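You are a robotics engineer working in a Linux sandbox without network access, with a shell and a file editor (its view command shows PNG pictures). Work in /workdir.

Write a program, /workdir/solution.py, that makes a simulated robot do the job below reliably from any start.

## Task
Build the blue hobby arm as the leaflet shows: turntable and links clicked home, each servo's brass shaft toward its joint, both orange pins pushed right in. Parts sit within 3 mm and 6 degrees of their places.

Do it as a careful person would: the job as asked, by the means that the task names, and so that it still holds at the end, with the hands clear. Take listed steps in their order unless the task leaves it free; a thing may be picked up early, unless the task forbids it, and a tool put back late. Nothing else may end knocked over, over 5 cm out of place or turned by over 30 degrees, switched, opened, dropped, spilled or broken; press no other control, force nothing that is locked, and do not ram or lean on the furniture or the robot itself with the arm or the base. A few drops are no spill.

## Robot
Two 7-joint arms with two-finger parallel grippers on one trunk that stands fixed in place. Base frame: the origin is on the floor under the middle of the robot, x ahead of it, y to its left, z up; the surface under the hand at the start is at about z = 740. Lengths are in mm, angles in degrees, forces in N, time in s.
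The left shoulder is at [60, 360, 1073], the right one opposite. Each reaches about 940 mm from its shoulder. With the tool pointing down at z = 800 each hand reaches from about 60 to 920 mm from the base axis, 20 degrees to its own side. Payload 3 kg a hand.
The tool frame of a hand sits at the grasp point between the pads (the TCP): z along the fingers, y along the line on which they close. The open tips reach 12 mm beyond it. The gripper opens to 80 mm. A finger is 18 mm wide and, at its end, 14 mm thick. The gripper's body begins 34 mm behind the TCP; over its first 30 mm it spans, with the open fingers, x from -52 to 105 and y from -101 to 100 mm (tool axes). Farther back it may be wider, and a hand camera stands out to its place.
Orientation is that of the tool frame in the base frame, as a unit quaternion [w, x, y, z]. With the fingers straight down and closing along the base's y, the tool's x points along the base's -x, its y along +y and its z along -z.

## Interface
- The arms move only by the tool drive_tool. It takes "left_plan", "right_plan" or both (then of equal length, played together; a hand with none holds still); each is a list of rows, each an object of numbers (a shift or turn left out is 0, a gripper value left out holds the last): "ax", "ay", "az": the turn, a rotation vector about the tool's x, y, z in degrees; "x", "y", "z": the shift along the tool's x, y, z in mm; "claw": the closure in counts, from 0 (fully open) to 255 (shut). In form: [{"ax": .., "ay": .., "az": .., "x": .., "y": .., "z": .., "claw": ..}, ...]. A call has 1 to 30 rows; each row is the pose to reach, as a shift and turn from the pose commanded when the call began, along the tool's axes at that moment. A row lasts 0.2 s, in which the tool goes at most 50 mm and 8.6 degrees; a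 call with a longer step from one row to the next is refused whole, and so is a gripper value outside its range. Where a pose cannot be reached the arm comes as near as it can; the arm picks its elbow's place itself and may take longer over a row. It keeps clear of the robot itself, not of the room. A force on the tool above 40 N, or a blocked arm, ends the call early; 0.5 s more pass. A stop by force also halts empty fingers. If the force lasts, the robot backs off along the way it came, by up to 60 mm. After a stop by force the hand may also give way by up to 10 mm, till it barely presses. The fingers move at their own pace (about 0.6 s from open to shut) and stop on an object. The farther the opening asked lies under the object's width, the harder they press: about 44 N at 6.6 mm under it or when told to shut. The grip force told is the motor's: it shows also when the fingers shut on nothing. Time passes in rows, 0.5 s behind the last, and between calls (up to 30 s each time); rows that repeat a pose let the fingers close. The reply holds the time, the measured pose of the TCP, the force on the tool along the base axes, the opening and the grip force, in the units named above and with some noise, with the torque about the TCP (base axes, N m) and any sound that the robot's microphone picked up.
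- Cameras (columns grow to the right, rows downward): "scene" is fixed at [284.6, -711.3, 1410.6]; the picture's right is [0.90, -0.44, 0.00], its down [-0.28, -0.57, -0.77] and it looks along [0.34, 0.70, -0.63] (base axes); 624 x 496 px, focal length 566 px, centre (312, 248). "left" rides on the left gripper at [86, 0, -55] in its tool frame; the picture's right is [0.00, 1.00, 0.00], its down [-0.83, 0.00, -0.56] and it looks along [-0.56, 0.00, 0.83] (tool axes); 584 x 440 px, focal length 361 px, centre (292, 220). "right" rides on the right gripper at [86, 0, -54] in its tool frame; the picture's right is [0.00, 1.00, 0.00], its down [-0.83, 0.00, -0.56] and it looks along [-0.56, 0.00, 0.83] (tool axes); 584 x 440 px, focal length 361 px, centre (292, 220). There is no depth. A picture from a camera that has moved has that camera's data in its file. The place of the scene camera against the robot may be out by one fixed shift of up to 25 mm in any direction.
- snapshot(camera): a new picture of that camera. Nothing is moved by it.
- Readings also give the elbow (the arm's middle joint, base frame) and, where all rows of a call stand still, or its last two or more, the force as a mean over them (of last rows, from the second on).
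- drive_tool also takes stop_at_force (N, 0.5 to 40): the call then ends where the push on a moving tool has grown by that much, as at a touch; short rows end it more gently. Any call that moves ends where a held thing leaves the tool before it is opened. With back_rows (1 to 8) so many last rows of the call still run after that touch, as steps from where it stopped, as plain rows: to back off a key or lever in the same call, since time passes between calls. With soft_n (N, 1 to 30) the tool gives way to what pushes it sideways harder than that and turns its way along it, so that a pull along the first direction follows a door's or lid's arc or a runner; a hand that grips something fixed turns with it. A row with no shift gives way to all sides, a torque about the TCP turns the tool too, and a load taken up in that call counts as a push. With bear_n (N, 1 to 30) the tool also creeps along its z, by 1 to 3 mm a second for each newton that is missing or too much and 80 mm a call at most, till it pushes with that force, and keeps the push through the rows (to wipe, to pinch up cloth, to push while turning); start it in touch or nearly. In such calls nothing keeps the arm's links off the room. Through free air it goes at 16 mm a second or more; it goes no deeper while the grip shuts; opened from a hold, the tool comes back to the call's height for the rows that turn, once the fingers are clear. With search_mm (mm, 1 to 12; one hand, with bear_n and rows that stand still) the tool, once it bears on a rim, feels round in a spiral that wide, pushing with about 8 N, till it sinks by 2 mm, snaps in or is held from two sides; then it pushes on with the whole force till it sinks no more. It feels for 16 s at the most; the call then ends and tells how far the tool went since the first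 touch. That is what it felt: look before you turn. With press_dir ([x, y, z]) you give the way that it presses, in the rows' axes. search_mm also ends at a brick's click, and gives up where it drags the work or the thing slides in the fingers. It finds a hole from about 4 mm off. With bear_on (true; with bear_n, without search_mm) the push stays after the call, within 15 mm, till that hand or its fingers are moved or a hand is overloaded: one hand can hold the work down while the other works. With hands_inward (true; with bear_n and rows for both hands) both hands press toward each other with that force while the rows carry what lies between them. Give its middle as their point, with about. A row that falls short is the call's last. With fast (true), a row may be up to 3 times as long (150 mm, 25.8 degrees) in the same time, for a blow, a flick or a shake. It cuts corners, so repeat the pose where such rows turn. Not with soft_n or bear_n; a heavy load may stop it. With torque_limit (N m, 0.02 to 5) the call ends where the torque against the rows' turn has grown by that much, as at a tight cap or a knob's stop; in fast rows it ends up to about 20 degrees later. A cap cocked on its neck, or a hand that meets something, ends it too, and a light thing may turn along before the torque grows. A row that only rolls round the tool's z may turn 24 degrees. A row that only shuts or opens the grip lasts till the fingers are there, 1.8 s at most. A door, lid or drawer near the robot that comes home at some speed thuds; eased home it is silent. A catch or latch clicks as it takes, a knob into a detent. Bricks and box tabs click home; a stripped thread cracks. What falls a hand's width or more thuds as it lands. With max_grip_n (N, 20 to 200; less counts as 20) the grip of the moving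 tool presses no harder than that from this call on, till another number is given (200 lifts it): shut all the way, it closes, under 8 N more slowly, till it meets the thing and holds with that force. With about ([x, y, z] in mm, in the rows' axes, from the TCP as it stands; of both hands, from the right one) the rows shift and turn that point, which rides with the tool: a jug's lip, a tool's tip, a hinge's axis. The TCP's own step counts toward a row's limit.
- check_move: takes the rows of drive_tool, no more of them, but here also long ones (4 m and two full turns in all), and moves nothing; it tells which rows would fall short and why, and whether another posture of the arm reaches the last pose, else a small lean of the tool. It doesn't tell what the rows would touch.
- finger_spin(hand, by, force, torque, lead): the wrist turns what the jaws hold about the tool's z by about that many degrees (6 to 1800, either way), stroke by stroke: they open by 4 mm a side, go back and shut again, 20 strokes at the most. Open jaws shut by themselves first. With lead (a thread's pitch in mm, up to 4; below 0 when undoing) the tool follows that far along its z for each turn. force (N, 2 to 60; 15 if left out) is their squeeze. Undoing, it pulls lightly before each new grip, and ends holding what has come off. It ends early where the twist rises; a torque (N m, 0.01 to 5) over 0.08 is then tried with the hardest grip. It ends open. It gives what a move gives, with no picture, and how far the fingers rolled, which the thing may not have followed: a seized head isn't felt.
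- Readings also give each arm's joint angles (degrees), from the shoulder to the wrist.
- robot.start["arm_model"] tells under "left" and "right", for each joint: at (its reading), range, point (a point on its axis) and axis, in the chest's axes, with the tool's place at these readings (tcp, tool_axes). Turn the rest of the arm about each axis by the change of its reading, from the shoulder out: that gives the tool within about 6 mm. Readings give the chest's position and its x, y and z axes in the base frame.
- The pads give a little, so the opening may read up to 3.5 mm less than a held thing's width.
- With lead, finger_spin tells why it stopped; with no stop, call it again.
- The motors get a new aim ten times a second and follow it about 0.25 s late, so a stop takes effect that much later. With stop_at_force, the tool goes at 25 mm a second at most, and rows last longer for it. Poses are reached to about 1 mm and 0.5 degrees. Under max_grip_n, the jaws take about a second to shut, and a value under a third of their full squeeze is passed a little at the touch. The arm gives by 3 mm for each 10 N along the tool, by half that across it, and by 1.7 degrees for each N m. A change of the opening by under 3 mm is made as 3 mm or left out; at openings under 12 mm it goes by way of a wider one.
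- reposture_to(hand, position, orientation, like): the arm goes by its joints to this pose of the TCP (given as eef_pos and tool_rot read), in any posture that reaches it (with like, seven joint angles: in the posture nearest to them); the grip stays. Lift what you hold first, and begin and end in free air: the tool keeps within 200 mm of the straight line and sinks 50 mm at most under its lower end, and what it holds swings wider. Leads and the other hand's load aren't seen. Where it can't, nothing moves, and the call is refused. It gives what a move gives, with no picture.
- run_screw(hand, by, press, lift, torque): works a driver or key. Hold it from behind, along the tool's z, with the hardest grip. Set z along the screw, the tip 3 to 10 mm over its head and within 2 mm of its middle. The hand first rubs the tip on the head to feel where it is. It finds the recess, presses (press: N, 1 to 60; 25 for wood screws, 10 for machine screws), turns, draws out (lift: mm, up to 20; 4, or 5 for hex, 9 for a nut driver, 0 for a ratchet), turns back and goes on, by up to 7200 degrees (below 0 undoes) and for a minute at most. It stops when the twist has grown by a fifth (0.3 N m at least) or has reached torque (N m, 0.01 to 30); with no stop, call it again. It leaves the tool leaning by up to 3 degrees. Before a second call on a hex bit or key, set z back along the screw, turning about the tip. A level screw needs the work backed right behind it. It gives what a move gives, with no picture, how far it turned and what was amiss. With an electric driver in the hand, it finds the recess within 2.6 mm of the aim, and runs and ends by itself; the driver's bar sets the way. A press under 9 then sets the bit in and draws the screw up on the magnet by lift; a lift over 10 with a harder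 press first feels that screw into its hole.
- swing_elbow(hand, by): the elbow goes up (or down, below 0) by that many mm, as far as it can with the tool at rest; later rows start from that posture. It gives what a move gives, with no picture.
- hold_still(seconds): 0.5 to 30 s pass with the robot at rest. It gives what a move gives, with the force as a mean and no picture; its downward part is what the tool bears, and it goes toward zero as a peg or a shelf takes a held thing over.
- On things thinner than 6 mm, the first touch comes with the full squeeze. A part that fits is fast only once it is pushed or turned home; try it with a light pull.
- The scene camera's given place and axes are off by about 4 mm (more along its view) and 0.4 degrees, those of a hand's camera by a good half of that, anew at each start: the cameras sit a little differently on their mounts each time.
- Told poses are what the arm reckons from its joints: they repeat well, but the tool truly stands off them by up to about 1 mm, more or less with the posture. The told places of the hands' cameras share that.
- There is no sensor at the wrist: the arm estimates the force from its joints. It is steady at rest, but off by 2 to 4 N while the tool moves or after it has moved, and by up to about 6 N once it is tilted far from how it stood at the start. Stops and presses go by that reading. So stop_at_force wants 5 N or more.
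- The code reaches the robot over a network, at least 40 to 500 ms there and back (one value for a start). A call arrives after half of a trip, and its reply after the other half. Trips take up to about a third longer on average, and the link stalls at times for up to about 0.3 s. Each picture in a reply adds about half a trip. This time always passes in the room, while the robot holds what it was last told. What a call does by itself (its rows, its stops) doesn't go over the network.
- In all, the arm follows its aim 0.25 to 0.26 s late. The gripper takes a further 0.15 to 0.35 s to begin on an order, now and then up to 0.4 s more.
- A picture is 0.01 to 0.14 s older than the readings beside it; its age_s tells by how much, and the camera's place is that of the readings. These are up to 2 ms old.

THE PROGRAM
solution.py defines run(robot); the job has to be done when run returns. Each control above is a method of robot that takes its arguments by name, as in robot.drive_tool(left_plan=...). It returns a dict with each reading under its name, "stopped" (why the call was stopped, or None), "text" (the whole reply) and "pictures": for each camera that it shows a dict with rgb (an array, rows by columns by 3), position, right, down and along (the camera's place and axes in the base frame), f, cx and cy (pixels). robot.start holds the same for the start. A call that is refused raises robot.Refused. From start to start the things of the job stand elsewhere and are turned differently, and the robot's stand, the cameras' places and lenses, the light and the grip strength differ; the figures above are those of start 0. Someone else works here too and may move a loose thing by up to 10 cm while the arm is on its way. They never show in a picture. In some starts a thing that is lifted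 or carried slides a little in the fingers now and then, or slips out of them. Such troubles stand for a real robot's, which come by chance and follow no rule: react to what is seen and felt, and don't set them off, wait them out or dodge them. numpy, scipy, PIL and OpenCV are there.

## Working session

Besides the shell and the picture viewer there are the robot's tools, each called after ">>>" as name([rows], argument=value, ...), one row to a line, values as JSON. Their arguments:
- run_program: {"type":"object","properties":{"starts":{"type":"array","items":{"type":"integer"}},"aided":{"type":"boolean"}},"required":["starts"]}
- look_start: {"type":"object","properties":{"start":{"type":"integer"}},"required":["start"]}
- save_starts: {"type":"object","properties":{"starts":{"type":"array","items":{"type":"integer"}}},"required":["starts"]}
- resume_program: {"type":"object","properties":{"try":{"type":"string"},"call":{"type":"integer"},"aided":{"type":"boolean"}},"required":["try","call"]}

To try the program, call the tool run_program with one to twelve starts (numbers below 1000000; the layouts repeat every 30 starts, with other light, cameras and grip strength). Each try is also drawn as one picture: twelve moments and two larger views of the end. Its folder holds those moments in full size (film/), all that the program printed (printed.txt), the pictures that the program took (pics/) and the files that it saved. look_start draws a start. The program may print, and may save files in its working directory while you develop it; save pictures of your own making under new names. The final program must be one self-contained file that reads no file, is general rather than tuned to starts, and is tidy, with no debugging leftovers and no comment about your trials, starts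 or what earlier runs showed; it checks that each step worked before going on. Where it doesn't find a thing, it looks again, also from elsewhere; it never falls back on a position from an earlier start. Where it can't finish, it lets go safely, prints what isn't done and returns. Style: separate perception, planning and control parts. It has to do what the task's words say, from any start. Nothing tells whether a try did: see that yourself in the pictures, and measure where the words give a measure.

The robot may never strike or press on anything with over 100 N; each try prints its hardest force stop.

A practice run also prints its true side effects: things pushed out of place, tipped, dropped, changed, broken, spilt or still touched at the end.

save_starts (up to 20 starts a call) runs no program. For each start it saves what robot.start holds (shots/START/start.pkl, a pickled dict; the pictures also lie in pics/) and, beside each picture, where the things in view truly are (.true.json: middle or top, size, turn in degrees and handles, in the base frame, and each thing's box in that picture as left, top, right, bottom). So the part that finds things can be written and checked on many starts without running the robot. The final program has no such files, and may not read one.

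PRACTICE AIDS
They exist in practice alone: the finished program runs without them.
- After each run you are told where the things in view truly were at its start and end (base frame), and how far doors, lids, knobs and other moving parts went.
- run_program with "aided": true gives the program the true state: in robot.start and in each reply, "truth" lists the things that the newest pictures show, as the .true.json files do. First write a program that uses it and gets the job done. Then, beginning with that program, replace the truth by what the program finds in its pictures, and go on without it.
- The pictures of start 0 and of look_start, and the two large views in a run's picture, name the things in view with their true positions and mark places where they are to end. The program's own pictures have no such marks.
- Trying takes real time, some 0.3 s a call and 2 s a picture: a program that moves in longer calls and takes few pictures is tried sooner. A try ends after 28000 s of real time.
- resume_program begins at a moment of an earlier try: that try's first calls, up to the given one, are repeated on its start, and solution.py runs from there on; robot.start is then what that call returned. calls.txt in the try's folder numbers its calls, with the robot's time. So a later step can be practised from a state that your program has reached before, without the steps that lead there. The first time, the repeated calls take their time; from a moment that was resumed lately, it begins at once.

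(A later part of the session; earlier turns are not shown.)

```bash
cd /workdir && ls && wc -l src/*.py && cat src/a_head.py src/b_geometry.py src/c_kit.py
```

```text
__pycache__
dev
m.png
m2.png
m3.png
m_scene.png
pics
runs
shots
solution.py
src
start0
    18 src/a_head.py
   302 src/b_geometry.py
   313 src/c_kit.py
   178 src/d_view.py
   125 src/e_fit.py
   279 src/f_search.py
   136 src/ff_scene.py
   250 src/g_arm.py
   351 src/h_plan.py
   127 src/i_machine.py
   590 src/j_build.py
  2669 total
"""Builds the blue hobby arm of the leaflet with a two-armed robot.

The file has five parts: geometry, the kit's shapes, perception, planning and
control. Lengths are in mm, forces in N and angles in degrees unless a name
says otherwise. A pose is a 4 x 4 matrix.
"""
import math
from collections import Counter
from contextlib import contextmanager
from functools import cached_property, lru_cache, partial
from itertools import product

import cv2
import numpy as np
from scipy import ndimage
from scipy.sparse.csgraph import dijkstra
from scipy.spatial import ConvexHull, cKDTree
from scipy.spatial.transform import Rotation


# ============================================================== GEOMETRY

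X, Y, Z = np.eye(3)


def unit(v):
    v = np.asarray(v, float)
    return v / np.maximum(np.linalg.norm(v, axis=-1, keepdims=True), 1e-12)


def across(v, way):
    """The part of a vector that is square to a direction."""
    return v - (v @ way) * way


def beyond(v, size):
    """A vector, shortened by a size."""
    return unit(v) * max(np.linalg.norm(v) - size, 0)


def pose(rotation=None, position=(0, 0, 0)):
    out = np.eye(4)
    if rotation is not None:
        out[:3, :3] = rotation
    out[:3, 3] = position
    return out


def shift(*offset):
    return pose(None, np.ravel(offset))


def turn(axis, degrees):
    return pose(Rotation.from_rotvec(unit(axis) * math.radians(degrees)).as_matrix())


def inverse(poses):
    out = np.zeros_like(poses)
    back = np.swapaxes(poses[..., :3, :3], -1, -2)
    out[..., :3, :3] = back
    out[..., :3, 3] = -(back @ poses[..., :3, 3:])[..., 0]
    out[..., 3, 3] = 1
    return out


def apply(poses, points):
    """One point or n points, moved by one pose or by each of several."""
    places = poses[..., :3, 3] if points.ndim == 1 else poses[..., None, :3, 3]
    return points @ np.swapaxes(poses[..., :3, :3], -1, -2) + places


def nudged(start, steps, centre):
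    """Poses shifted by the first three numbers of a step and turned about a centre by the rest (radians)."""
    spins = Rotation.from_rotvec(steps[..., 3:].reshape(-1, 3)).as_matrix().reshape(steps.shape[:-1] + (3, 3))
    places = centre + steps[..., :3] + (spins @ (start[..., :3, 3] - centre)[..., None])[..., 0]
    out = np.tile(np.eye(4), places.shape[:-1] + (1, 1))
    out[..., :3, :3], out[..., :3, 3] = spins @ start[..., :3, :3], places
    return out


def step_between(a, b, centre):
    """The step that nudges pose a to pose b."""
    move = b @ inverse(a)
    return np.concatenate([apply(move, centre) - centre, Rotation.from_matrix(move[:3, :3]).as_rotvec()])


def angle_between(a, b):
    """The turn from one pose to another."""
    trace = (a[..., :3, :3] * b[..., :3, :3]).sum((-1, -2))
    return np.degrees(np.arccos(np.clip((trace - 1) / 2, -1, 1)))


def blend(a, b, share):
    """The pose that lies a share of the straight way from a to b."""
    spin = Rotation.from_matrix(a[:3, :3].T @ b[:3, :3]).as_rotvec()
    return pose(a[:3, :3] @ Rotation.from_rotvec(spin * share).as_matrix(),
                a[:3, 3] + (b[:3, 3] - a[:3, 3]) * share)


def spread(points, count):
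    """Indices of so many of the points, as far apart as can be."""
    chosen, distance = [0], np.full(len(points), np.inf)
    while len(chosen) < min(count, len(points)):
        distance = np.minimum(distance, np.linalg.norm(points - points[chosen[-1]], axis=1))
        chosen.append(int(distance.argmax()))
    return np.array(chosen)


def circle(radius, count, phase=0.0):
    angles = (np.arange(count) + phase) * 2 * np.pi / count
    return radius * np.stack([np.cos(angles), np.sin(angles)], 1)


def sphere(count):
    """Evenly spread directions."""
    heights, angles = 1 - (2 * np.arange(count) + 1) / count, np.arange(count) * np.pi * (3 - math.sqrt(5))
    radii = np.sqrt(1 - heights ** 2)
    return np.stack([radii * np.cos(angles), radii * np.sin(angles), heights], 1)


def lifted(outline, height):
    return np.column_stack([outline, np.full(len(outline), float(height))])


class Solid:
    """A convex body between two parallel outlines, with the lines that it shows."""

    def __init__(self, bottom, top, colour, lines=(), barrels=()):
        self.bottom, self.top, self.colour = bottom, top, colour
        self.lines, self.barrels, self.corners = list(lines), list(barrels), np.vstack([bottom, top])
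        along = np.roll(bottom, -1, 0) - bottom
        up = unit(np.cross(along[0], along[1]))
        self.normals = np.vstack([unit(np.cross(along, top - bottom)), -up, up])
        self.offsets = (self.normals * np.vstack([bottom, bottom[:1], top[:1]])).sum(1)

    def moved(self, frame):
        return Solid(apply(frame, self.bottom), apply(frame, self.top), self.colour,
                     [apply(frame, line) for line in self.lines],
                     [(apply(frame, ends), radius) for ends, radius in self.barrels])

    def faces(self):
        count = len(self.bottom)
        sides = [np.array([self.bottom[i], self.bottom[(i + 1) % count],
                           self.top[(i + 1) % count], self.top[i]]) for i in range(count)]
        return sides + [self.bottom, self.top]


def closed(points):
    return np.vstack([points, points[:1]])


def prism(outline, low, high, colour):
    bottom, top = lifted(outline, low), lifted(outline, high)
    lines = [closed(bottom), closed(top)] + [np.array(pair) for pair in zip(bottom, top)]
    return [Solid(bottom, top, colour, lines)]


def box(xs, ys, zs, colour):
    """A box; each extent is a pair of limits or a width about the origin."""
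    (x0, x1), (y0, y1), (z0, z1) = [sorted(e) if np.ndim(e) else (-e / 2, e / 2) for e in (xs, ys, zs)]
    return prism(np.array([[x0, y0], [x1, y0], [x1, y1], [x0, y1]], float), z0, z1, colour)


def rim(radius, height):
    return closed(lifted(circle(radius, 72), height))


def rod(radius, low, high, colour, tip_radius=None, sides=16):
    tip = radius if tip_radius is None else tip_radius
    barrels = [(np.array([low * Z, high * Z]), radius)] if tip_radius is None else []
    return [Solid(lifted(circle(radius, sides), low), lifted(circle(tip, sides), high), colour,
                  [rim(radius, low), rim(tip, high)], barrels)]


def tube(inner, outer, low, high, colour, sides=16):
    near, far = circle(inner / math.cos(math.pi / sides), sides), circle(outer, sides)
    outlines = [np.array([near[i - 1], far[i - 1], far[i], near[i]]) for i in range(sides)]
    solids = [Solid(lifted(outline, low), lifted(outline, high), colour) for outline in outlines]
    solids[0].lines = [rim(radius, height) for radius in (inner, outer) for height in (low, high)]
    solids[0].barrels = [(np.array([low * Z, high * Z]), outer)]
    return solids


def walls(outer_x, outer_y, inner_x, inner_y, zs, colour):
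    """The four walls of a socket."""
    ox, oy, ix, iy = [e if np.ndim(e) else (-e / 2, e / 2) for e in (outer_x, outer_y, inner_x, inner_y)]
    return (box((ox[0], ix[0]), oy, zs, colour) + box((ix[1], ox[1]), oy, zs, colour)
            + box(ix, (oy[0], iy[0]), zs, colour) + box(ix, (iy[1], oy[1]), zs, colour))


def placed(frame, solids):
    return [solid.moved(frame) for solid in solids]


UPRIGHT = pose(np.array([X, Z, -Y]).T)


def plate(outline, ys, colour):
    """A plate between two values of y, from its outline in x and z."""
    return placed(UPRIGHT, prism(np.array(outline, float), -max(ys), -min(ys), colour))


def cheek(width, low, centre, ys, colour, hole_colour):
    """An upright plate with a round top and a pin hole in its middle."""
    arc = circle(width / 2, 24)[:13] + (0, centre)
    body = plate(np.vstack([[(-width / 2, low), (width / 2, low)], arc]), ys, colour)
    hole = placed(shift(0, 0, centre) @ UPRIGHT, rod(4.4, -max(ys) - 0.02, -min(ys) + 0.02, hole_colour, sides=8))
    body[0].lines, hole[0].barrels = body[0].lines[:4], []
    return body + hole


class Shape:
    """A rigid thing: a union of convex solids."""

    def __init__(self, solids):
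        self.solids = solids
        self.normals = np.vstack([s.normals for s in solids]).astype(np.float32)
        self.offsets = np.concatenate([s.offsets for s in solids]).astype(np.float32)
        self.firsts = np.cumsum([0] + [len(s.offsets) for s in solids[:-1]])
        self.corners = np.vstack([s.corners for s in solids])
        self.low, self.high = self.corners.min(0), self.corners.max(0)
        self.centre = (self.low + self.high) / 2
        self.radius = np.linalg.norm(self.corners - self.centre, axis=1).max()
        self.segments = np.vstack([np.stack([line[:-1], line[1:]], 1) for s in solids for line in s.lines])
        self.barrels = [barrel for s in solids for barrel in s.barrels]

    def depths(self, points):
        """How far each point lies outside each solid (below 0: inside)."""
        above = points.astype(np.float32) @ self.normals.T - self.offsets
        return np.maximum.reduceat(above, self.firsts, axis=1)

    def depth(self, points):
        return self.depths(points).min(1)

    def gap(self, points, limit):
        """Like depth, but no more than the limit, which makes it much faster."""
        out = np.full(points.shape[:-1], limit, np.float32)
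        near = ((points > self.low - limit) & (points < self.high + limit)).all(-1)
        close = points[near]
        if len(close):
            batches = np.array_split(close, len(close) // 20000 + 1)
            out[near] = np.minimum(np.concatenate([self.depth(batch) for batch in batches]), limit)
        return out

    def hits(self, eye, points, shrink=0.0):
        """Where the rays from the eye first enter the shape, as shares of the
        way to the points (inf: nowhere), and which solid they enter."""
        gap = self.offsets - np.float32(shrink) - self.normals @ eye.astype(np.float32)
        rate = (points - eye).astype(np.float32) @ self.normals.T
        rate[np.abs(rate) < 1e-6] = 1e-6
        share = gap / rate
        enter = np.maximum.reduceat(np.where(rate < 0, share, np.float32(0)), self.firsts, axis=1)
        leave = np.minimum.reduceat(np.where(rate > 0, share, np.float32(np.inf)), self.firsts, axis=1)
        enter[enter >= leave] = np.inf
        return enter.min(1), enter.argmin(1)

    @cached_property
    def crease_marks(self):
        """Points about 1.5 mm apart on the real creases: segment numbers and shares."""
        lengths = np.linalg.norm(self.segments[:, 1] - self.segments[:, 0], axis=1)
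        ends = np.cumsum(lengths)
        at = np.arange(0.75, ends[-1], 1.5)
        index = np.searchsorted(ends, at)
        share = 1 - (ends[index] - at) / lengths[index]
        points, tangents = self.on_segments(index, share)
        side = unit(np.cross(tangents, [0.53, 0.31, 0.79]))
        around = circle(0.45, 24, 0.5)
        probes = points[:, None] + around[:, :1] * side[:, None] + around[:, 1:] * np.cross(tangents, side)[:, None]
        depths = np.vstack([self.depths(part) for part in np.array_split(probes.reshape(-1, 3), 24)])
        inside = (depths.min(1) < 0).reshape(-1, 24)
        colours = np.array([s.colour for s in self.solids])[depths.argmin(1)].reshape(-1, 24)
        filled = inside.sum(1)
        two_colours = np.where(inside, colours, -1).max(1) != np.where(inside, colours, 99).min(1)
        real = (filled < 23) & ((np.abs(filled - 12) > 1) | two_colours)
        for i, j in sorted(cKDTree(points).query_pairs(0.8)):
            if real[i] and abs(tangents[i] @ tangents[j]) > 0.9:
                real[j] = False
        return index[real], share[real]

    def on_segments(self, index, share):
        start, end = self.segments[index, 0], self.segments[index, 1]
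        return start + (end - start) * share[:, None], unit(end - start)

    @cached_property
    def creases(self):
        return self.on_segments(*self.crease_marks)

    def contours(self, eye):
        """Points and tangents of the lines along which round walls turn away from the eye."""
        points, tangents = [np.zeros((0, 3))], [np.zeros((0, 3))]
        for (start, end), radius in self.barrels:
            axis = unit(end - start)
            out = across(eye - start, axis)
            near = min(radius / max(np.linalg.norm(out), 1e-6), 1.0)
            count = int(np.linalg.norm(end - start) / 1.5 + 0.25)
            spine = start + (end - start) * ((np.arange(count) + 0.5) / max(count, 1))[:, None]
            for sign in (-1, 1):
                side = near * unit(out) + sign * math.sqrt(1 - near ** 2) * np.cross(axis, unit(out))
                points.append(spine + radius * side)
                tangents.append(np.tile(axis, (count, 1)))
        return np.vstack(points), np.vstack(tangents)

    def skin(self, spacing):
        """Points on the outer surface, about so far apart, with normals and colours."""
        points, normals, colours = [], [], []
        for solid in self.solids:
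            for face, normal in zip(solid.faces(), solid.normals):
                u = unit(face[1] - face[0])
                axes = np.array([u, np.cross(normal, u)])
                flat = (face - face[0]) @ axes.T
                ticks = [lo + (hi - lo) * (np.arange(n) + 0.5) / n for lo, hi in zip(flat.min(0), flat.max(0))
                         for n in [max(1, round((hi - lo) / spacing))]]
                grid = face[0] + np.stack(np.meshgrid(*ticks), -1).reshape(-1, 2) @ axes
                grid = grid[(grid @ solid.normals.T - solid.offsets).max(1) < 1e-3]
                points.append(grid)
                normals.append(np.tile(normal, (len(grid), 1)))
                colours.append(np.full(len(grid), solid.colour))
        points, normals, colours = np.vstack(points), np.vstack(normals), np.concatenate(colours)
        outer = self.depth(points + 0.2 * normals) > 0
        return points[outer], normals[outer], colours[outer]


# ================================================= THE KIT AND THE HANDS
# In a part's own frame z is up, x is the way that the finished arm points and
# y runs along the pins. A pin's own z runs from its head to its tip.

TABLE = 740.0
WOOD, BLUE, NAVY, BLACK, ORANGE, GREY, WHITE, BRASS, METAL, OTHER = range(10)


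class Kind:
    """A sort of thing. A site is a place for the pads: (middle, closing axis, width, cost)."""

    def __init__(self, name, solids, sites=(), turns=1, reversible=False, upright=False):
        self.name, self.shape, self.sites, self.upright = name, Shape(solids), sites, upright
        self.half_turns = [shift(self.shape.centre) @ turn(axis, 180) @ shift(-self.shape.centre) for axis in (X, Y, Z)]
        self.symmetries = np.array([side @ turn(Z, 360 * i / turns) for i in range(turns)
                                    for side in [np.eye(4)] + self.half_turns[:reversible]])

    @cached_property
    def skin(self):
        return self.shape.skin(max(2.5, self.shape.radius / 25))

    @cached_property
    def patches(self):
        """Some points of the skin for each of its colours."""
        colours = self.skin[2]
        groups = [np.flatnonzero(colours == colour) for colour in set(colours) - {OTHER}]
        chosen = np.concatenate([group[spread(self.skin[0][group], 250)] for group in groups])
        return [part[chosen] for part in self.skin]

    @cached_property
    def probes(self):
        """A few points just off the skin."""
        points, normals, _ = self.skin
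        return (points + 0.5 * normals)[spread(points, 48)]

    @cached_property
    def mass_centre(self):
        inner = np.random.default_rng(0).uniform(self.shape.low, self.shape.high, (20000, 3))
        return inner[self.shape.depth(inner) < 0].mean(0)

    def laid(self, ups):
        """Poses on a level top at z = 0 with these directions up, less those that are alike."""
        kept = []
        for up, apart in ups:
            if all((self.symmetries[:, :3, :3] @ up @ old).max() < math.cos(math.radians(min(apart, spacing)))
                   for old, spacing in kept):
                kept.append((up, apart))
        turned = [pose(Rotation.align_vectors([Z], [up])[0].as_matrix()) for up, _ in kept]
        return np.array([shift(0, 0, -apply(rest, self.shape.corners)[:, 2].min()) @ rest for rest in turned])

    @cached_property
    def rests(self):
        """The poses in which it lies still on a level top, and first the one in which it is used."""
        centre, ups = self.mass_centre, [(Z, 6)]
        faces = np.unique(ConvexHull(self.shape.corners).equations.round(3), axis=0)
        for face in faces[np.argsort(-(faces[:, :3] @ centre + faces[:, 3]))]:
            foot = centre - face[:3] * (face[:3] @ centre + face[3])
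            if (faces[:, :3] @ foot + faces[:, 3]).max() < 0.02 and not self.upright:
                ups.append((unit(-face[:3]), 14))
        return self.laid(ups)

    @cached_property
    def firm_rests(self):
        """The rests from which it does not tip easily."""
        firm = []
        for rest in self.rests:
            corners, centre = apply(rest, self.shape.corners), apply(rest, self.mass_centre)
            feet = corners[corners[:, 2] < 0.4, None, :2] + circle(0.1, 4)
            edges = ConvexHull(feet.reshape(-1, 2)).equations
            firm.append(-(edges[:, :2] @ centre[:2] + edges[:, 2]).max() > 0.2 * centre[2])
        return self.rests[firm]

    @cached_property
    def leanings(self):
        """Poses in which it may lean on something."""
        return self.laid([(up, 9) for up in sphere(60 + round(1.5 * self.shape.radius))])

    def apart(self, a, b):
        """How far the shape's corners lie apart at the most, between a pose and each of some others."""
        corners = self.shape.low + (self.shape.high - self.shape.low) * np.array(list(np.ndindex(2, 2, 2)))
        moved = apply(b, corners)[..., None, :, :] - apply(a @ self.symmetries, corners)
        return np.linalg.norm(moved, axis=-1).max(-1).min(-1)


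class Thing:
    """One thing of a kind, at a pose."""

    def __init__(self, kind, where):
        self.kind, self.pose = kind, where

    @property
    def body(self):
        return self.kind.shape, self.pose

    @property
    def centre(self):
        return apply(self.pose, self.kind.shape.centre)

    @property
    def probes(self):
        return apply(self.pose, self.kind.probes)


def base_solids():
    solids = rod(45.9, 0, 4.2, BLUE, sides=32) + tube(14.6, 17.4, 4, 10.9, BLUE)
    post = box((23.05, 33.3), 11.8, (4, 19.9), BLUE) + box((29.7, 33.3), 11.8, (19.9, 23.8), BLUE)
    for angle in (45, 135, 225, 315):
        solids += placed(turn(Z, angle), post)
    for x in (-39, 39):
        solids += placed(shift(x, 0, 0), rod(3.8, 4, 6.8, METAL, sides=8))
    return solids


def clevis(floor):
    """Two cheeks with the socket for a link's tenon between them."""
    solids = []
    for side in (-1, 1):
        solids += cheek(31.7, floor, floor + 30, (side * 7.47, side * 12.88), BLUE, OTHER)
        solids += box((side * 10.47, side * 15.85), 14.94, (floor, floor + 17.85), BLUE)
    return solids


def tenon():
    body, hole = cheek(19.85, 0.6, 30, (-6.9, 6.9), BLUE, OTHER)
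    return [body, hole]


def slotted(length, slot, width):
    """A beam along z with a slot through it."""
    solids = box(width, 13.8, (0, slot[0]), BLUE)
    for side in (-1, 1):
        solids += box((side * 2.28, side * width / 2), 13.8, slot, BLUE)
    return solids + (box(width, 13.8, (slot[1], length), BLUE) if length > slot[1] else [])


def turntable_solids():
    return (rod(41.8, 0.2, 5.8, BLUE, sides=32) + placed(shift(0, -15.82, 0), clevis(5.9))
            + walls(26.8, (-3, 38.25), 21.05, (0.38, 35.4), (5.8, 14.75), BLUE))


def upper_arm_solids():
    head = (box(31.7, 25.76, (79.05, 88), BLUE) + clevis(88) + box(18.6, (12.88, 42.8), (95.1, 98), BLUE)
            + walls(18.6, (12.88, 42.8), 13.05, (16.03, 39.98), (98, 106.85), BLUE))
    beam = placed(shift(3.1, 0, 40) @ turn(Y, 27.85), slotted(50, (11.9, 50), 16.65))
    return tenon() + beam + placed(shift(28, 0, 0), head)


def forearm_solids():
    beam = placed(shift(5, 0, 31.05) @ turn(Y, 90), slotted(65.1, (12.9, 57), 15.75))
    wrist = (box(18.35, 16.55, (21.2, 25), BLUE) + walls(18.35, 16.55, 12.9, 10.9, (25, 39), BLUE)
             + box((9.17, 25.45), 16.55, (21.2, 32.95), BLUE))
    return tenon() + beam + placed(shift(79.27, 0, 0), wrist)


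def finger_socket(floor, colour):
    return (walls(15.4, 15.4, 9.93, 9.93, (floor, floor + 10), colour)
            + box((7.7, 16.9), 13.7, (floor, floor + 10), colour))


def palm_solids():
    solids = (box(12, 10, (1.5, 14.4), BLUE) + box((-7.9, 10.7), 17.9, (14.4, 18.9), BLUE)
              + box((10.7, 26.45), 23.5, (11.8, 18.9), BLUE) + box((10.65, 35.45), 59.75, (8.1, 11.8), BLUE)
              + box((-6.85, 15.8), 11.3, (18.9, 36.3), NAVY) + box((-4, 13), 9.3, (35.5, 36.35), WHITE))
    for y in (-22, 22):
        solids += placed(shift(18.55, y, 0), finger_socket(11.8, BLUE))
    return solids


def finger_solids():
    return (box(9, 9, (1.5, 10.1), BLUE) + box((-6.7, 16.75), 12.6, (10.1, 25.3), BLUE)
            + box((16.75, 47.7), 3.7, (10.1, 25.3), BLUE))


def servo_solids(size, label, shaft, colour):
    """A servo with its label on top and its brass shaft toward -y."""
    (width, length, height), (level, radius, out) = size, shaft
    boss = rod(2 * radius, length / 2, length / 2 + 1.2, colour, sides=8)
    return (box(width, length, (0, height), colour) + box(*label, (height - 1, height + 0.05), WHITE)
            + placed(shift(0, 0, level) @ UPRIGHT, boss + rod(radius, length / 2 + 1.2, out, BRASS, sides=8)))


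def pin_solids():
    return (prism(circle(7.97 / math.cos(math.pi / 8), 8, 0.5), -16, 0, ORANGE)
            + rod(3.95, 0, 23.2, ORANGE, sides=8) + rod(3.95, 23.2, 25, ORANGE, tip_radius=2.5, sides=8))


def link_stand_solids():
    solids = box(320, 56, (0, 5), GREY) + box((42, 56), 14, (5, 26), GREY) + box((134, 147), 17, (5, 13), GREY)
    for x, top in ((-132.5, 23), (-30, 21)):
        solids += placed(shift(x, 0, 0), walls(27, 21, 21, 15, (5, top), GREY))
    return solids + placed(shift(122, 0, 0), walls(18.6, 16.8, 13, 11, (5, 15), GREY))


def finger_stand_solids():
    return box(62, 84, (0, 5), GREY) + [solid for y in (-24, 24)
                                        for solid in placed(shift(-15, y, 0), finger_socket(5, GREY))]


def leaflet_solids():
    """A sheet that leans back, toward +y, over its foot plate."""
    wedge = plate([(0, 0), (193, 0), (135, 265)], (-210, 210), WHITE)[0]
    (foot, back, top), (far_foot, far_back, far_top) = wedge.bottom, wedge.top
    wedge.lines = [np.array([back, foot, top, far_top, far_foot, far_back]), np.array([foot, far_foot])]
    return placed(turn(Z, 90), [wedge])


LEAFLET = Kind("leaflet", leaflet_solids(), upright=True)
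BASE = Kind("base", base_solids(), turns=2, upright=True)
LINK_STAND = Kind("link stand", link_stand_solids(), upright=True)
FINGER_STAND = Kind("finger stand", finger_stand_solids(), upright=True)
MOTOR = Kind("base motor",
             rod(13.95, 0.5, 18.4, METAL) + rod(4.3, 18.4, 20.4, METAL, sides=8) + rod(2.45, 20.4, 29.6, BRASS, sides=8),
             [((0, 0, 18), Y, 28, 0), ((0, 0, 13), Y, 28, 1)], turns=24)
RING = Kind("ring bearing",
            tube(22, 24, 0, 9.9, METAL) + tube(24, 26.9, 0, 9.9, BLACK) + tube(26.9, 28.85, 0, 9.9, METAL),
            [((0, 0, 11), Y, 58, 0)], turns=24, reversible=True)
TURNTABLE = Kind("turntable", turntable_solids(),
                 [((0, -15.8, 36), Y, 26, 0), ((0, -15.8, 42), Y, 26, 0.3), ((0, -15.8, 20), X, 32, 1)])
LARGE_SERVO = Kind("large servo", servo_solids((19.5, 33.5, 39.7), (14.1, (-10, 13.9)), (29.8, 2.8, 19), BLACK),
                   [((0, 2, 29), X, 20, 0), ((0, 0, 20), X, 20, 0.5), ((0, 0, 14), Y, 34, 2), ((0, 0, 20), Z, 40, 2)])
SMALL_SERVO = Kind("small servo", servo_solids((11.65, 22.75, 23.4), (8.5, (-6.1, 10.1)), (17.5, 1.75, 13.9), NAVY),
                   [((0, 1, 20.5), X, 12, 0), ((0, 0, 12), X, 12, 1), ((0, 0, 11.7), Z, 24, 2), ((0, -1, 14), Y, 26, 3)])
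ACROSS_BEAM = turn(Y, 27.85)[:3, 0]
UPPER_ARM = Kind("upper arm", upper_arm_solids(),
                 [((x, 0, z), Y, 14, 0) for x, z in ((10, 53), (13.5, 60), (17, 66))]
                 + [((x, 0, z), ACROSS_BEAM, 17, 0.5) for x, z in ((10, 53), (15, 62))]
                 + [((28, 0, z), Y, 26, 0.5) for z in (85, 120)] + [((28, 0, z), X, 32, 1) for z in (90, 112)]
                 + [((0, 0, z), axis, width, 1) for z in (10, 24) for axis, width in ((Y, 14), (X, 20))]
                 + [((28, 34, 101), X, 19, 2), ((28, 34, 101), Z, 12, 2), ((28, 15, 101), Y, 56, 2)])
FOREARM = Kind("forearm", forearm_solids(),
               [((x, 0, 32), Y, 14, x / 40) for x in (16, 27, 40, 55)] + [((x, 0, 29), Y, 17, 2.5) for x in (79, 96)]
               + [((x, 0, 31), Z, 16, x / 40) for x in (23, 35, 47, 58)]
               + [((79, 0, 30.1), Z, 18, 2.5), ((99, 0, 27), Z, 12, 3), ((0, 0, 10), X, 20, 1), ((0, 0, 14), Y, 14, 1)])
PALM = Kind("gripper palm", palm_solids(),
            [((2, 0, 33), Y, 11.6, 0), ((4.5, 0, 32), X, 23, 0.5), ((22, 0, 17), Y, 60, 1.5)]
            + [((23, y, 17), X, 25, 2.5) for y in (-24, 24)] + [((22, y, 15), Z, 14, 2.5) for y in (-24, 24)])
FINGER = Kind("gripper finger", finger_solids(),
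              [((10, 0, 21), Y, 13, 0), ((0, 0, 19), Y, 13, 0.3), ((38, 0, 18), Y, 4, 3), ((20.5, 0, 19), X, 55, 3),
               ((30, 0, 17.7), Z, 15.5, 2), ((41, 0, 17.7), Z, 15.5, 2.5), ((15, 0, 17.7), Z, 15.5, 2)])
PIN = Kind("joint pin", pin_solids(), [((0, 0, -10), Y, 16, 0), ((-4, 0, -10), Y, 16, 0.2)], turns=8)


class Step:
    """A step of the leaflet: a part goes along its way into a seat on an earlier part, which it passes closely for
    the depth. The jaws can take it to within the shortfall; the fingertips push on the button. If it has a catch,
    the click is the force that is enough for that; else the part is only eased in, with the touch."""

    def __init__(self, kind, parent, seat, depth, button, click=0, way=-Z, shortfall=0.0):
        self.kind, self.parent, self.seat, self.depth, self.click = kind, parent, seat, depth, click
        self.button, self.way, self.shortfall = np.array(button, float), way, shortfall
        self.levers = parent in (UPPER_ARM, FOREARM, PALM)
        self.touch = 3.0 if parent in (FOREARM, PALM) else 5.5

    def cost(self, hand):
        """Work high on the arm levers at the turntable's catch; the left hand is best placed to hold it down."""
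        return 2.0 * (self.levers and hand == "left")


ALONG_Y = turn(X, -90)
FAR_EDGE = np.array([-29, 0, 5.8])
STEPS = [Step(MOTOR, BASE, shift(0, 0, 5), 8, (0, 0, 29.6)),
         Step(RING, BASE, shift(0, 0, 20), 4, (0, 25, 10)),
         Step(TURNTABLE, BASE, shift(0, 0, 30), 5, (0, -10, 52), click=31),
         Step(LARGE_SERVO, TURNTABLE, shift(0, 17.9, 6), 18, (0, 3, 40)),
         Step(UPPER_ARM, TURNTABLE, shift(0, -15.82, 6), 46, (28, 0, 134), click=29),
         Step(PIN, TURNTABLE, shift(0, -28.8, 36) @ ALONG_Y, 25, (0, 0, -16), way=Z, shortfall=6),
         Step(FOREARM, UPPER_ARM, shift(28, 0, 88), 46, (27, 0, 38.9), click=23),
         Step(PIN, UPPER_ARM, shift(28, -13, 118) @ ALONG_Y, 25, (0, 0, -16), way=Z, shortfall=6),
         Step(SMALL_SERVO, UPPER_ARM, shift(28, 28, 99.3), 20, (0, 3, 23.4)),
         Step(PALM, FOREARM, shift(79.27, 0, 25), 14, (2, 0, 36.3)),
         Step(FINGER, PALM, shift(18.55, 22, 12), 10, (0, 0, 25.3)),
         Step(FINGER, PALM, shift(18.55, -22, 12), 10, (0, 0, 25.3))]

PAD_MIDDLE, EMPTY_JAWS = 2.6, 0.8


def jaw_solids(opening):
    knee = np.array([(8, -6), (10, -34), (26, -34), (26, -22), (14.5, -4)]) + (opening / 2, 0)
    jaw = (box(17.6, (opening / 2, opening / 2 + 14), (-6.5, 11.7), OTHER)
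           + placed(turn(Z, 90), plate(knee, (-10.5, 10.5), OTHER)))
    return jaw + placed(turn(Z, 180), jaw)


def body_solids():
    """The gripper's body with its box, its camera and the wrist behind it."""
    return (plate([(-32, -95), (32, -95), (21, -34), (-21, -34)], (-102, 102), OTHER)
            + box(70, 204, (-155, -95), OTHER) + rod(48, -262, -100, OTHER, sides=8)
            + box((-52, -20), 36, (-82, -44), OTHER) + box((20, 80), 14, (-98, -70), OTHER)
            + plate([(74, -65), (86, -85), (114, -69), (101, -46)], (-15, 15), OTHER))


@lru_cache(None)
def jaw_shape(opening):
    return Shape(jaw_solids(opening))


@lru_cache(None)
def hand_shape(opening):
    return Shape(jaw_solids(opening) + body_solids())


@lru_cache(None)
def hand_points(opening):
    """Points on a hand, and the room that each of them needs."""
    jaws, body = jaw_shape(opening), Shape(body_solids())
    tips = np.vstack([jaws.corners, jaws.skin(4.5)[0]])
    front, back = np.vstack([body.corners, body.creases[0][::5], body.skin(9)[0]]), body.skin(22)[0]
    front, back = front[front[:, 2] > -62], np.vstack([body.corners, body.creases[0][::12], back])
    back = back[back[:, 2] <= -62]
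    room = np.concatenate([np.full(len(part), need) for part, need in ((tips, 1.2), (front, 4), (back, 8))])
    return np.vstack([tips, front, back]).astype(np.float32), room
```

```bash
cd /workdir && cat src/i_machine.py
```

```text
# =============================================================== CONTROL


class Trouble(Exception):
    """Something did not go as planned."""


def rows_to(start, goal, pace, ending):
    """The rows that lead straight from one pose to another, slowly over so many mm at the end."""
    move = inverse(start) @ goal
    step = np.concatenate([move[:3, 3], Rotation.from_matrix(move[:3, :3]).as_rotvec(degrees=True)])
    length = max(np.linalg.norm(step[:3]), 2.5 * np.linalg.norm(step[3:]), 0.01)
    ending = min(ending, length)
    marks = [*np.linspace(0, length - ending, math.ceil((length - ending) / pace) + 1)[1:],
             *np.linspace(length - ending, length, math.ceil(ending / 1.5) + 1)[1:], length, length]
    return [dict(zip(("x", "y", "z", "ax", "ay", "az"), (step * mark / length).tolist())) for mark in marks]


class Machine:
    """The robot's arms, jaws and cameras, with poses as the rigs correct them."""

    def __init__(self, robot):
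        self.robot, self.readings = robot, dict(robot.start)
        self.arms = {hand: Arm(robot.start, hand) for hand in HANDS}
        self.rigs = {hand: Rig(inverse(self.told_tool(hand)) @ told_camera(robot.start["pictures"][hand]))
                     for hand in HANDS}
        self.landings, self.popped = {hand: [] for hand in HANDS}, False

    def call(self, control, **arguments):
        try:
            reply = getattr(self.robot, control)(**arguments)
        except self.robot.Refused as refusal:
            raise Trouble(f"the robot refused a move: {refusal}") from None
        self.readings.update(reply)
        self.popped |= "pop" in reply["text"]
        return reply

    def told_tool(self, hand):
        turned = Rotation.from_quat(np.roll(self.readings[hand + "_tool_rot"], -1))
        return pose(turned.as_matrix(), self.readings[hand + "_eef_pos"])

    def tool(self, hand):
        return self.rigs[hand].true_tool(self.told_tool(hand))

    def joints(self, hand):
        return np.radians(self.readings[hand + "_joint angles"])

    def opening(self, hand):
        return float(np.clip(self.readings[hand + "_grip_width"], 0, 80))

    def force(self, hand):
        return np.array(self.readings[hand + "_ft_force"])

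    def picture(self, hand):
        return self.call("snapshot", camera=hand)["pictures"][hand]

    def drive(self, hand, rows, **how):
        return self.call("drive_tool", **{hand + "_plan": rows}, **how)

    def set_opening(self, hand, opening):
        self.drive(hand, [{"claw": round(255 * (1 - opening / 80))}] * 2)

    def glide(self, hand, goal, pace=12, ending=0, **how):
        """Moves the tool straight to a nearby pose. The arm lands a little beside its aim, each time
        otherwise, so the move starts from where the last few landings put it on average."""
        start, landings = self.tool(hand), self.landings[hand]
        if landings:
            start[:3, 3] = np.mean(landings, 0)
        stopped = self.drive(hand, rows_to(start, goal, pace, ending), **how)["stopped"]
        moved = [] if stopped else [landing + (goal - start)[:3, 3] for landing in landings[-3:]]
        self.landings[hand] = moved + [self.tool(hand)[:3, 3]]

    def feel(self, hand, goal, force=7, ending=14):
        """Glides gently, and stops at a touch; returns how far short of the goal the tool is."""
        self.glide(hand, goal, 5, ending, stop_at_force=force)
        return np.linalg.norm((self.tool(hand) - goal)[:3, 3])

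    def nudge(self, hand, offset):
        self.landings[hand] = []
        return self.drive(hand, rows_to(np.eye(4), shift(offset @ self.tool(hand)[:3, :3]), 4, 0))

    def creep(self, hand, goal, way, limit, unloaded):
        """Takes the tool along a way in small steps, till it is at a pose, something snaps in or it pushes with the
        limit. In free air it steers for the pose, in touch it gives way to the side. Returns how far it was told
        to go, and whether something snapped."""
        gone, is_free, snapped = np.zeros(3), True, False
        while not snapped and gone @ way < 70:
            felt, offset = self.force(hand) - unloaded, (goal - self.tool(hand))[:3, 3]
            if offset @ way < 0.4 or -felt @ way > limit:
                break
            is_free &= -felt @ way < 1.5 and np.linalg.norm(across(felt, way)) < 2
            aside = 0.5 * beyond(across(offset, way), 0.15) if is_free else 0.3 * beyond(across(felt, way), 1)
            step = 1.2 * way + np.clip(aside, -0.7, 0.7)
            reply = self.nudge(hand, step)
            if reply["stopped"]:
                return np.zeros(3), False
            gone, snapped = gone + step, "snap" in reply["text"]
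        return gone, snapped

    def lean(self, hand, force):
        """Bears straight down, and keeps doing so till the hand is moved."""
        self.drive(hand, [{}] * 10, bear_n=force, bear_on=True, press_dir=(-Z @ self.tool(hand)[:3, :3]).tolist())
        self.landings[hand] = []

    def travel(self, mover, tool, joints, insist=False):
        """Takes an arm through free air to a pose, in the posture nearest to these joints; if it must, also by
        a tight way. Returns whether there was a way."""
        arm, hand = mover.arm, mover.arm.hand
        last = arm.solve(tool[None], joints, ease=False, margin=3)[0][0]
        path = mover.path(last) or (mover.tight_path(last) if insist else None)
        if path is None:
            return False
        stages = [stage for start, end in zip([mover.joints] + path, path) for stage in mover.stages(start, end)]
        goals = [*arm.forward(np.array(stages))[0][:-1], shift(self.rigs[hand].offset) @ tool]
        self.landings[hand] = []
        for goal, posture in zip(goals, stages):
            turned = np.roll(Rotation.from_matrix(goal[:3, :3]).as_quat(), 1)
            try:
                reply = self.call("reposture_to", hand=hand, position=goal[:3, 3].tolist(),
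                                  orientation=turned.tolist(), like=np.degrees(posture).tolist())
            except Trouble:
                return False
            if reply["stopped"]:
                raise Trouble(f"the {hand} arm stopped: {reply['stopped']}")
        return True
```

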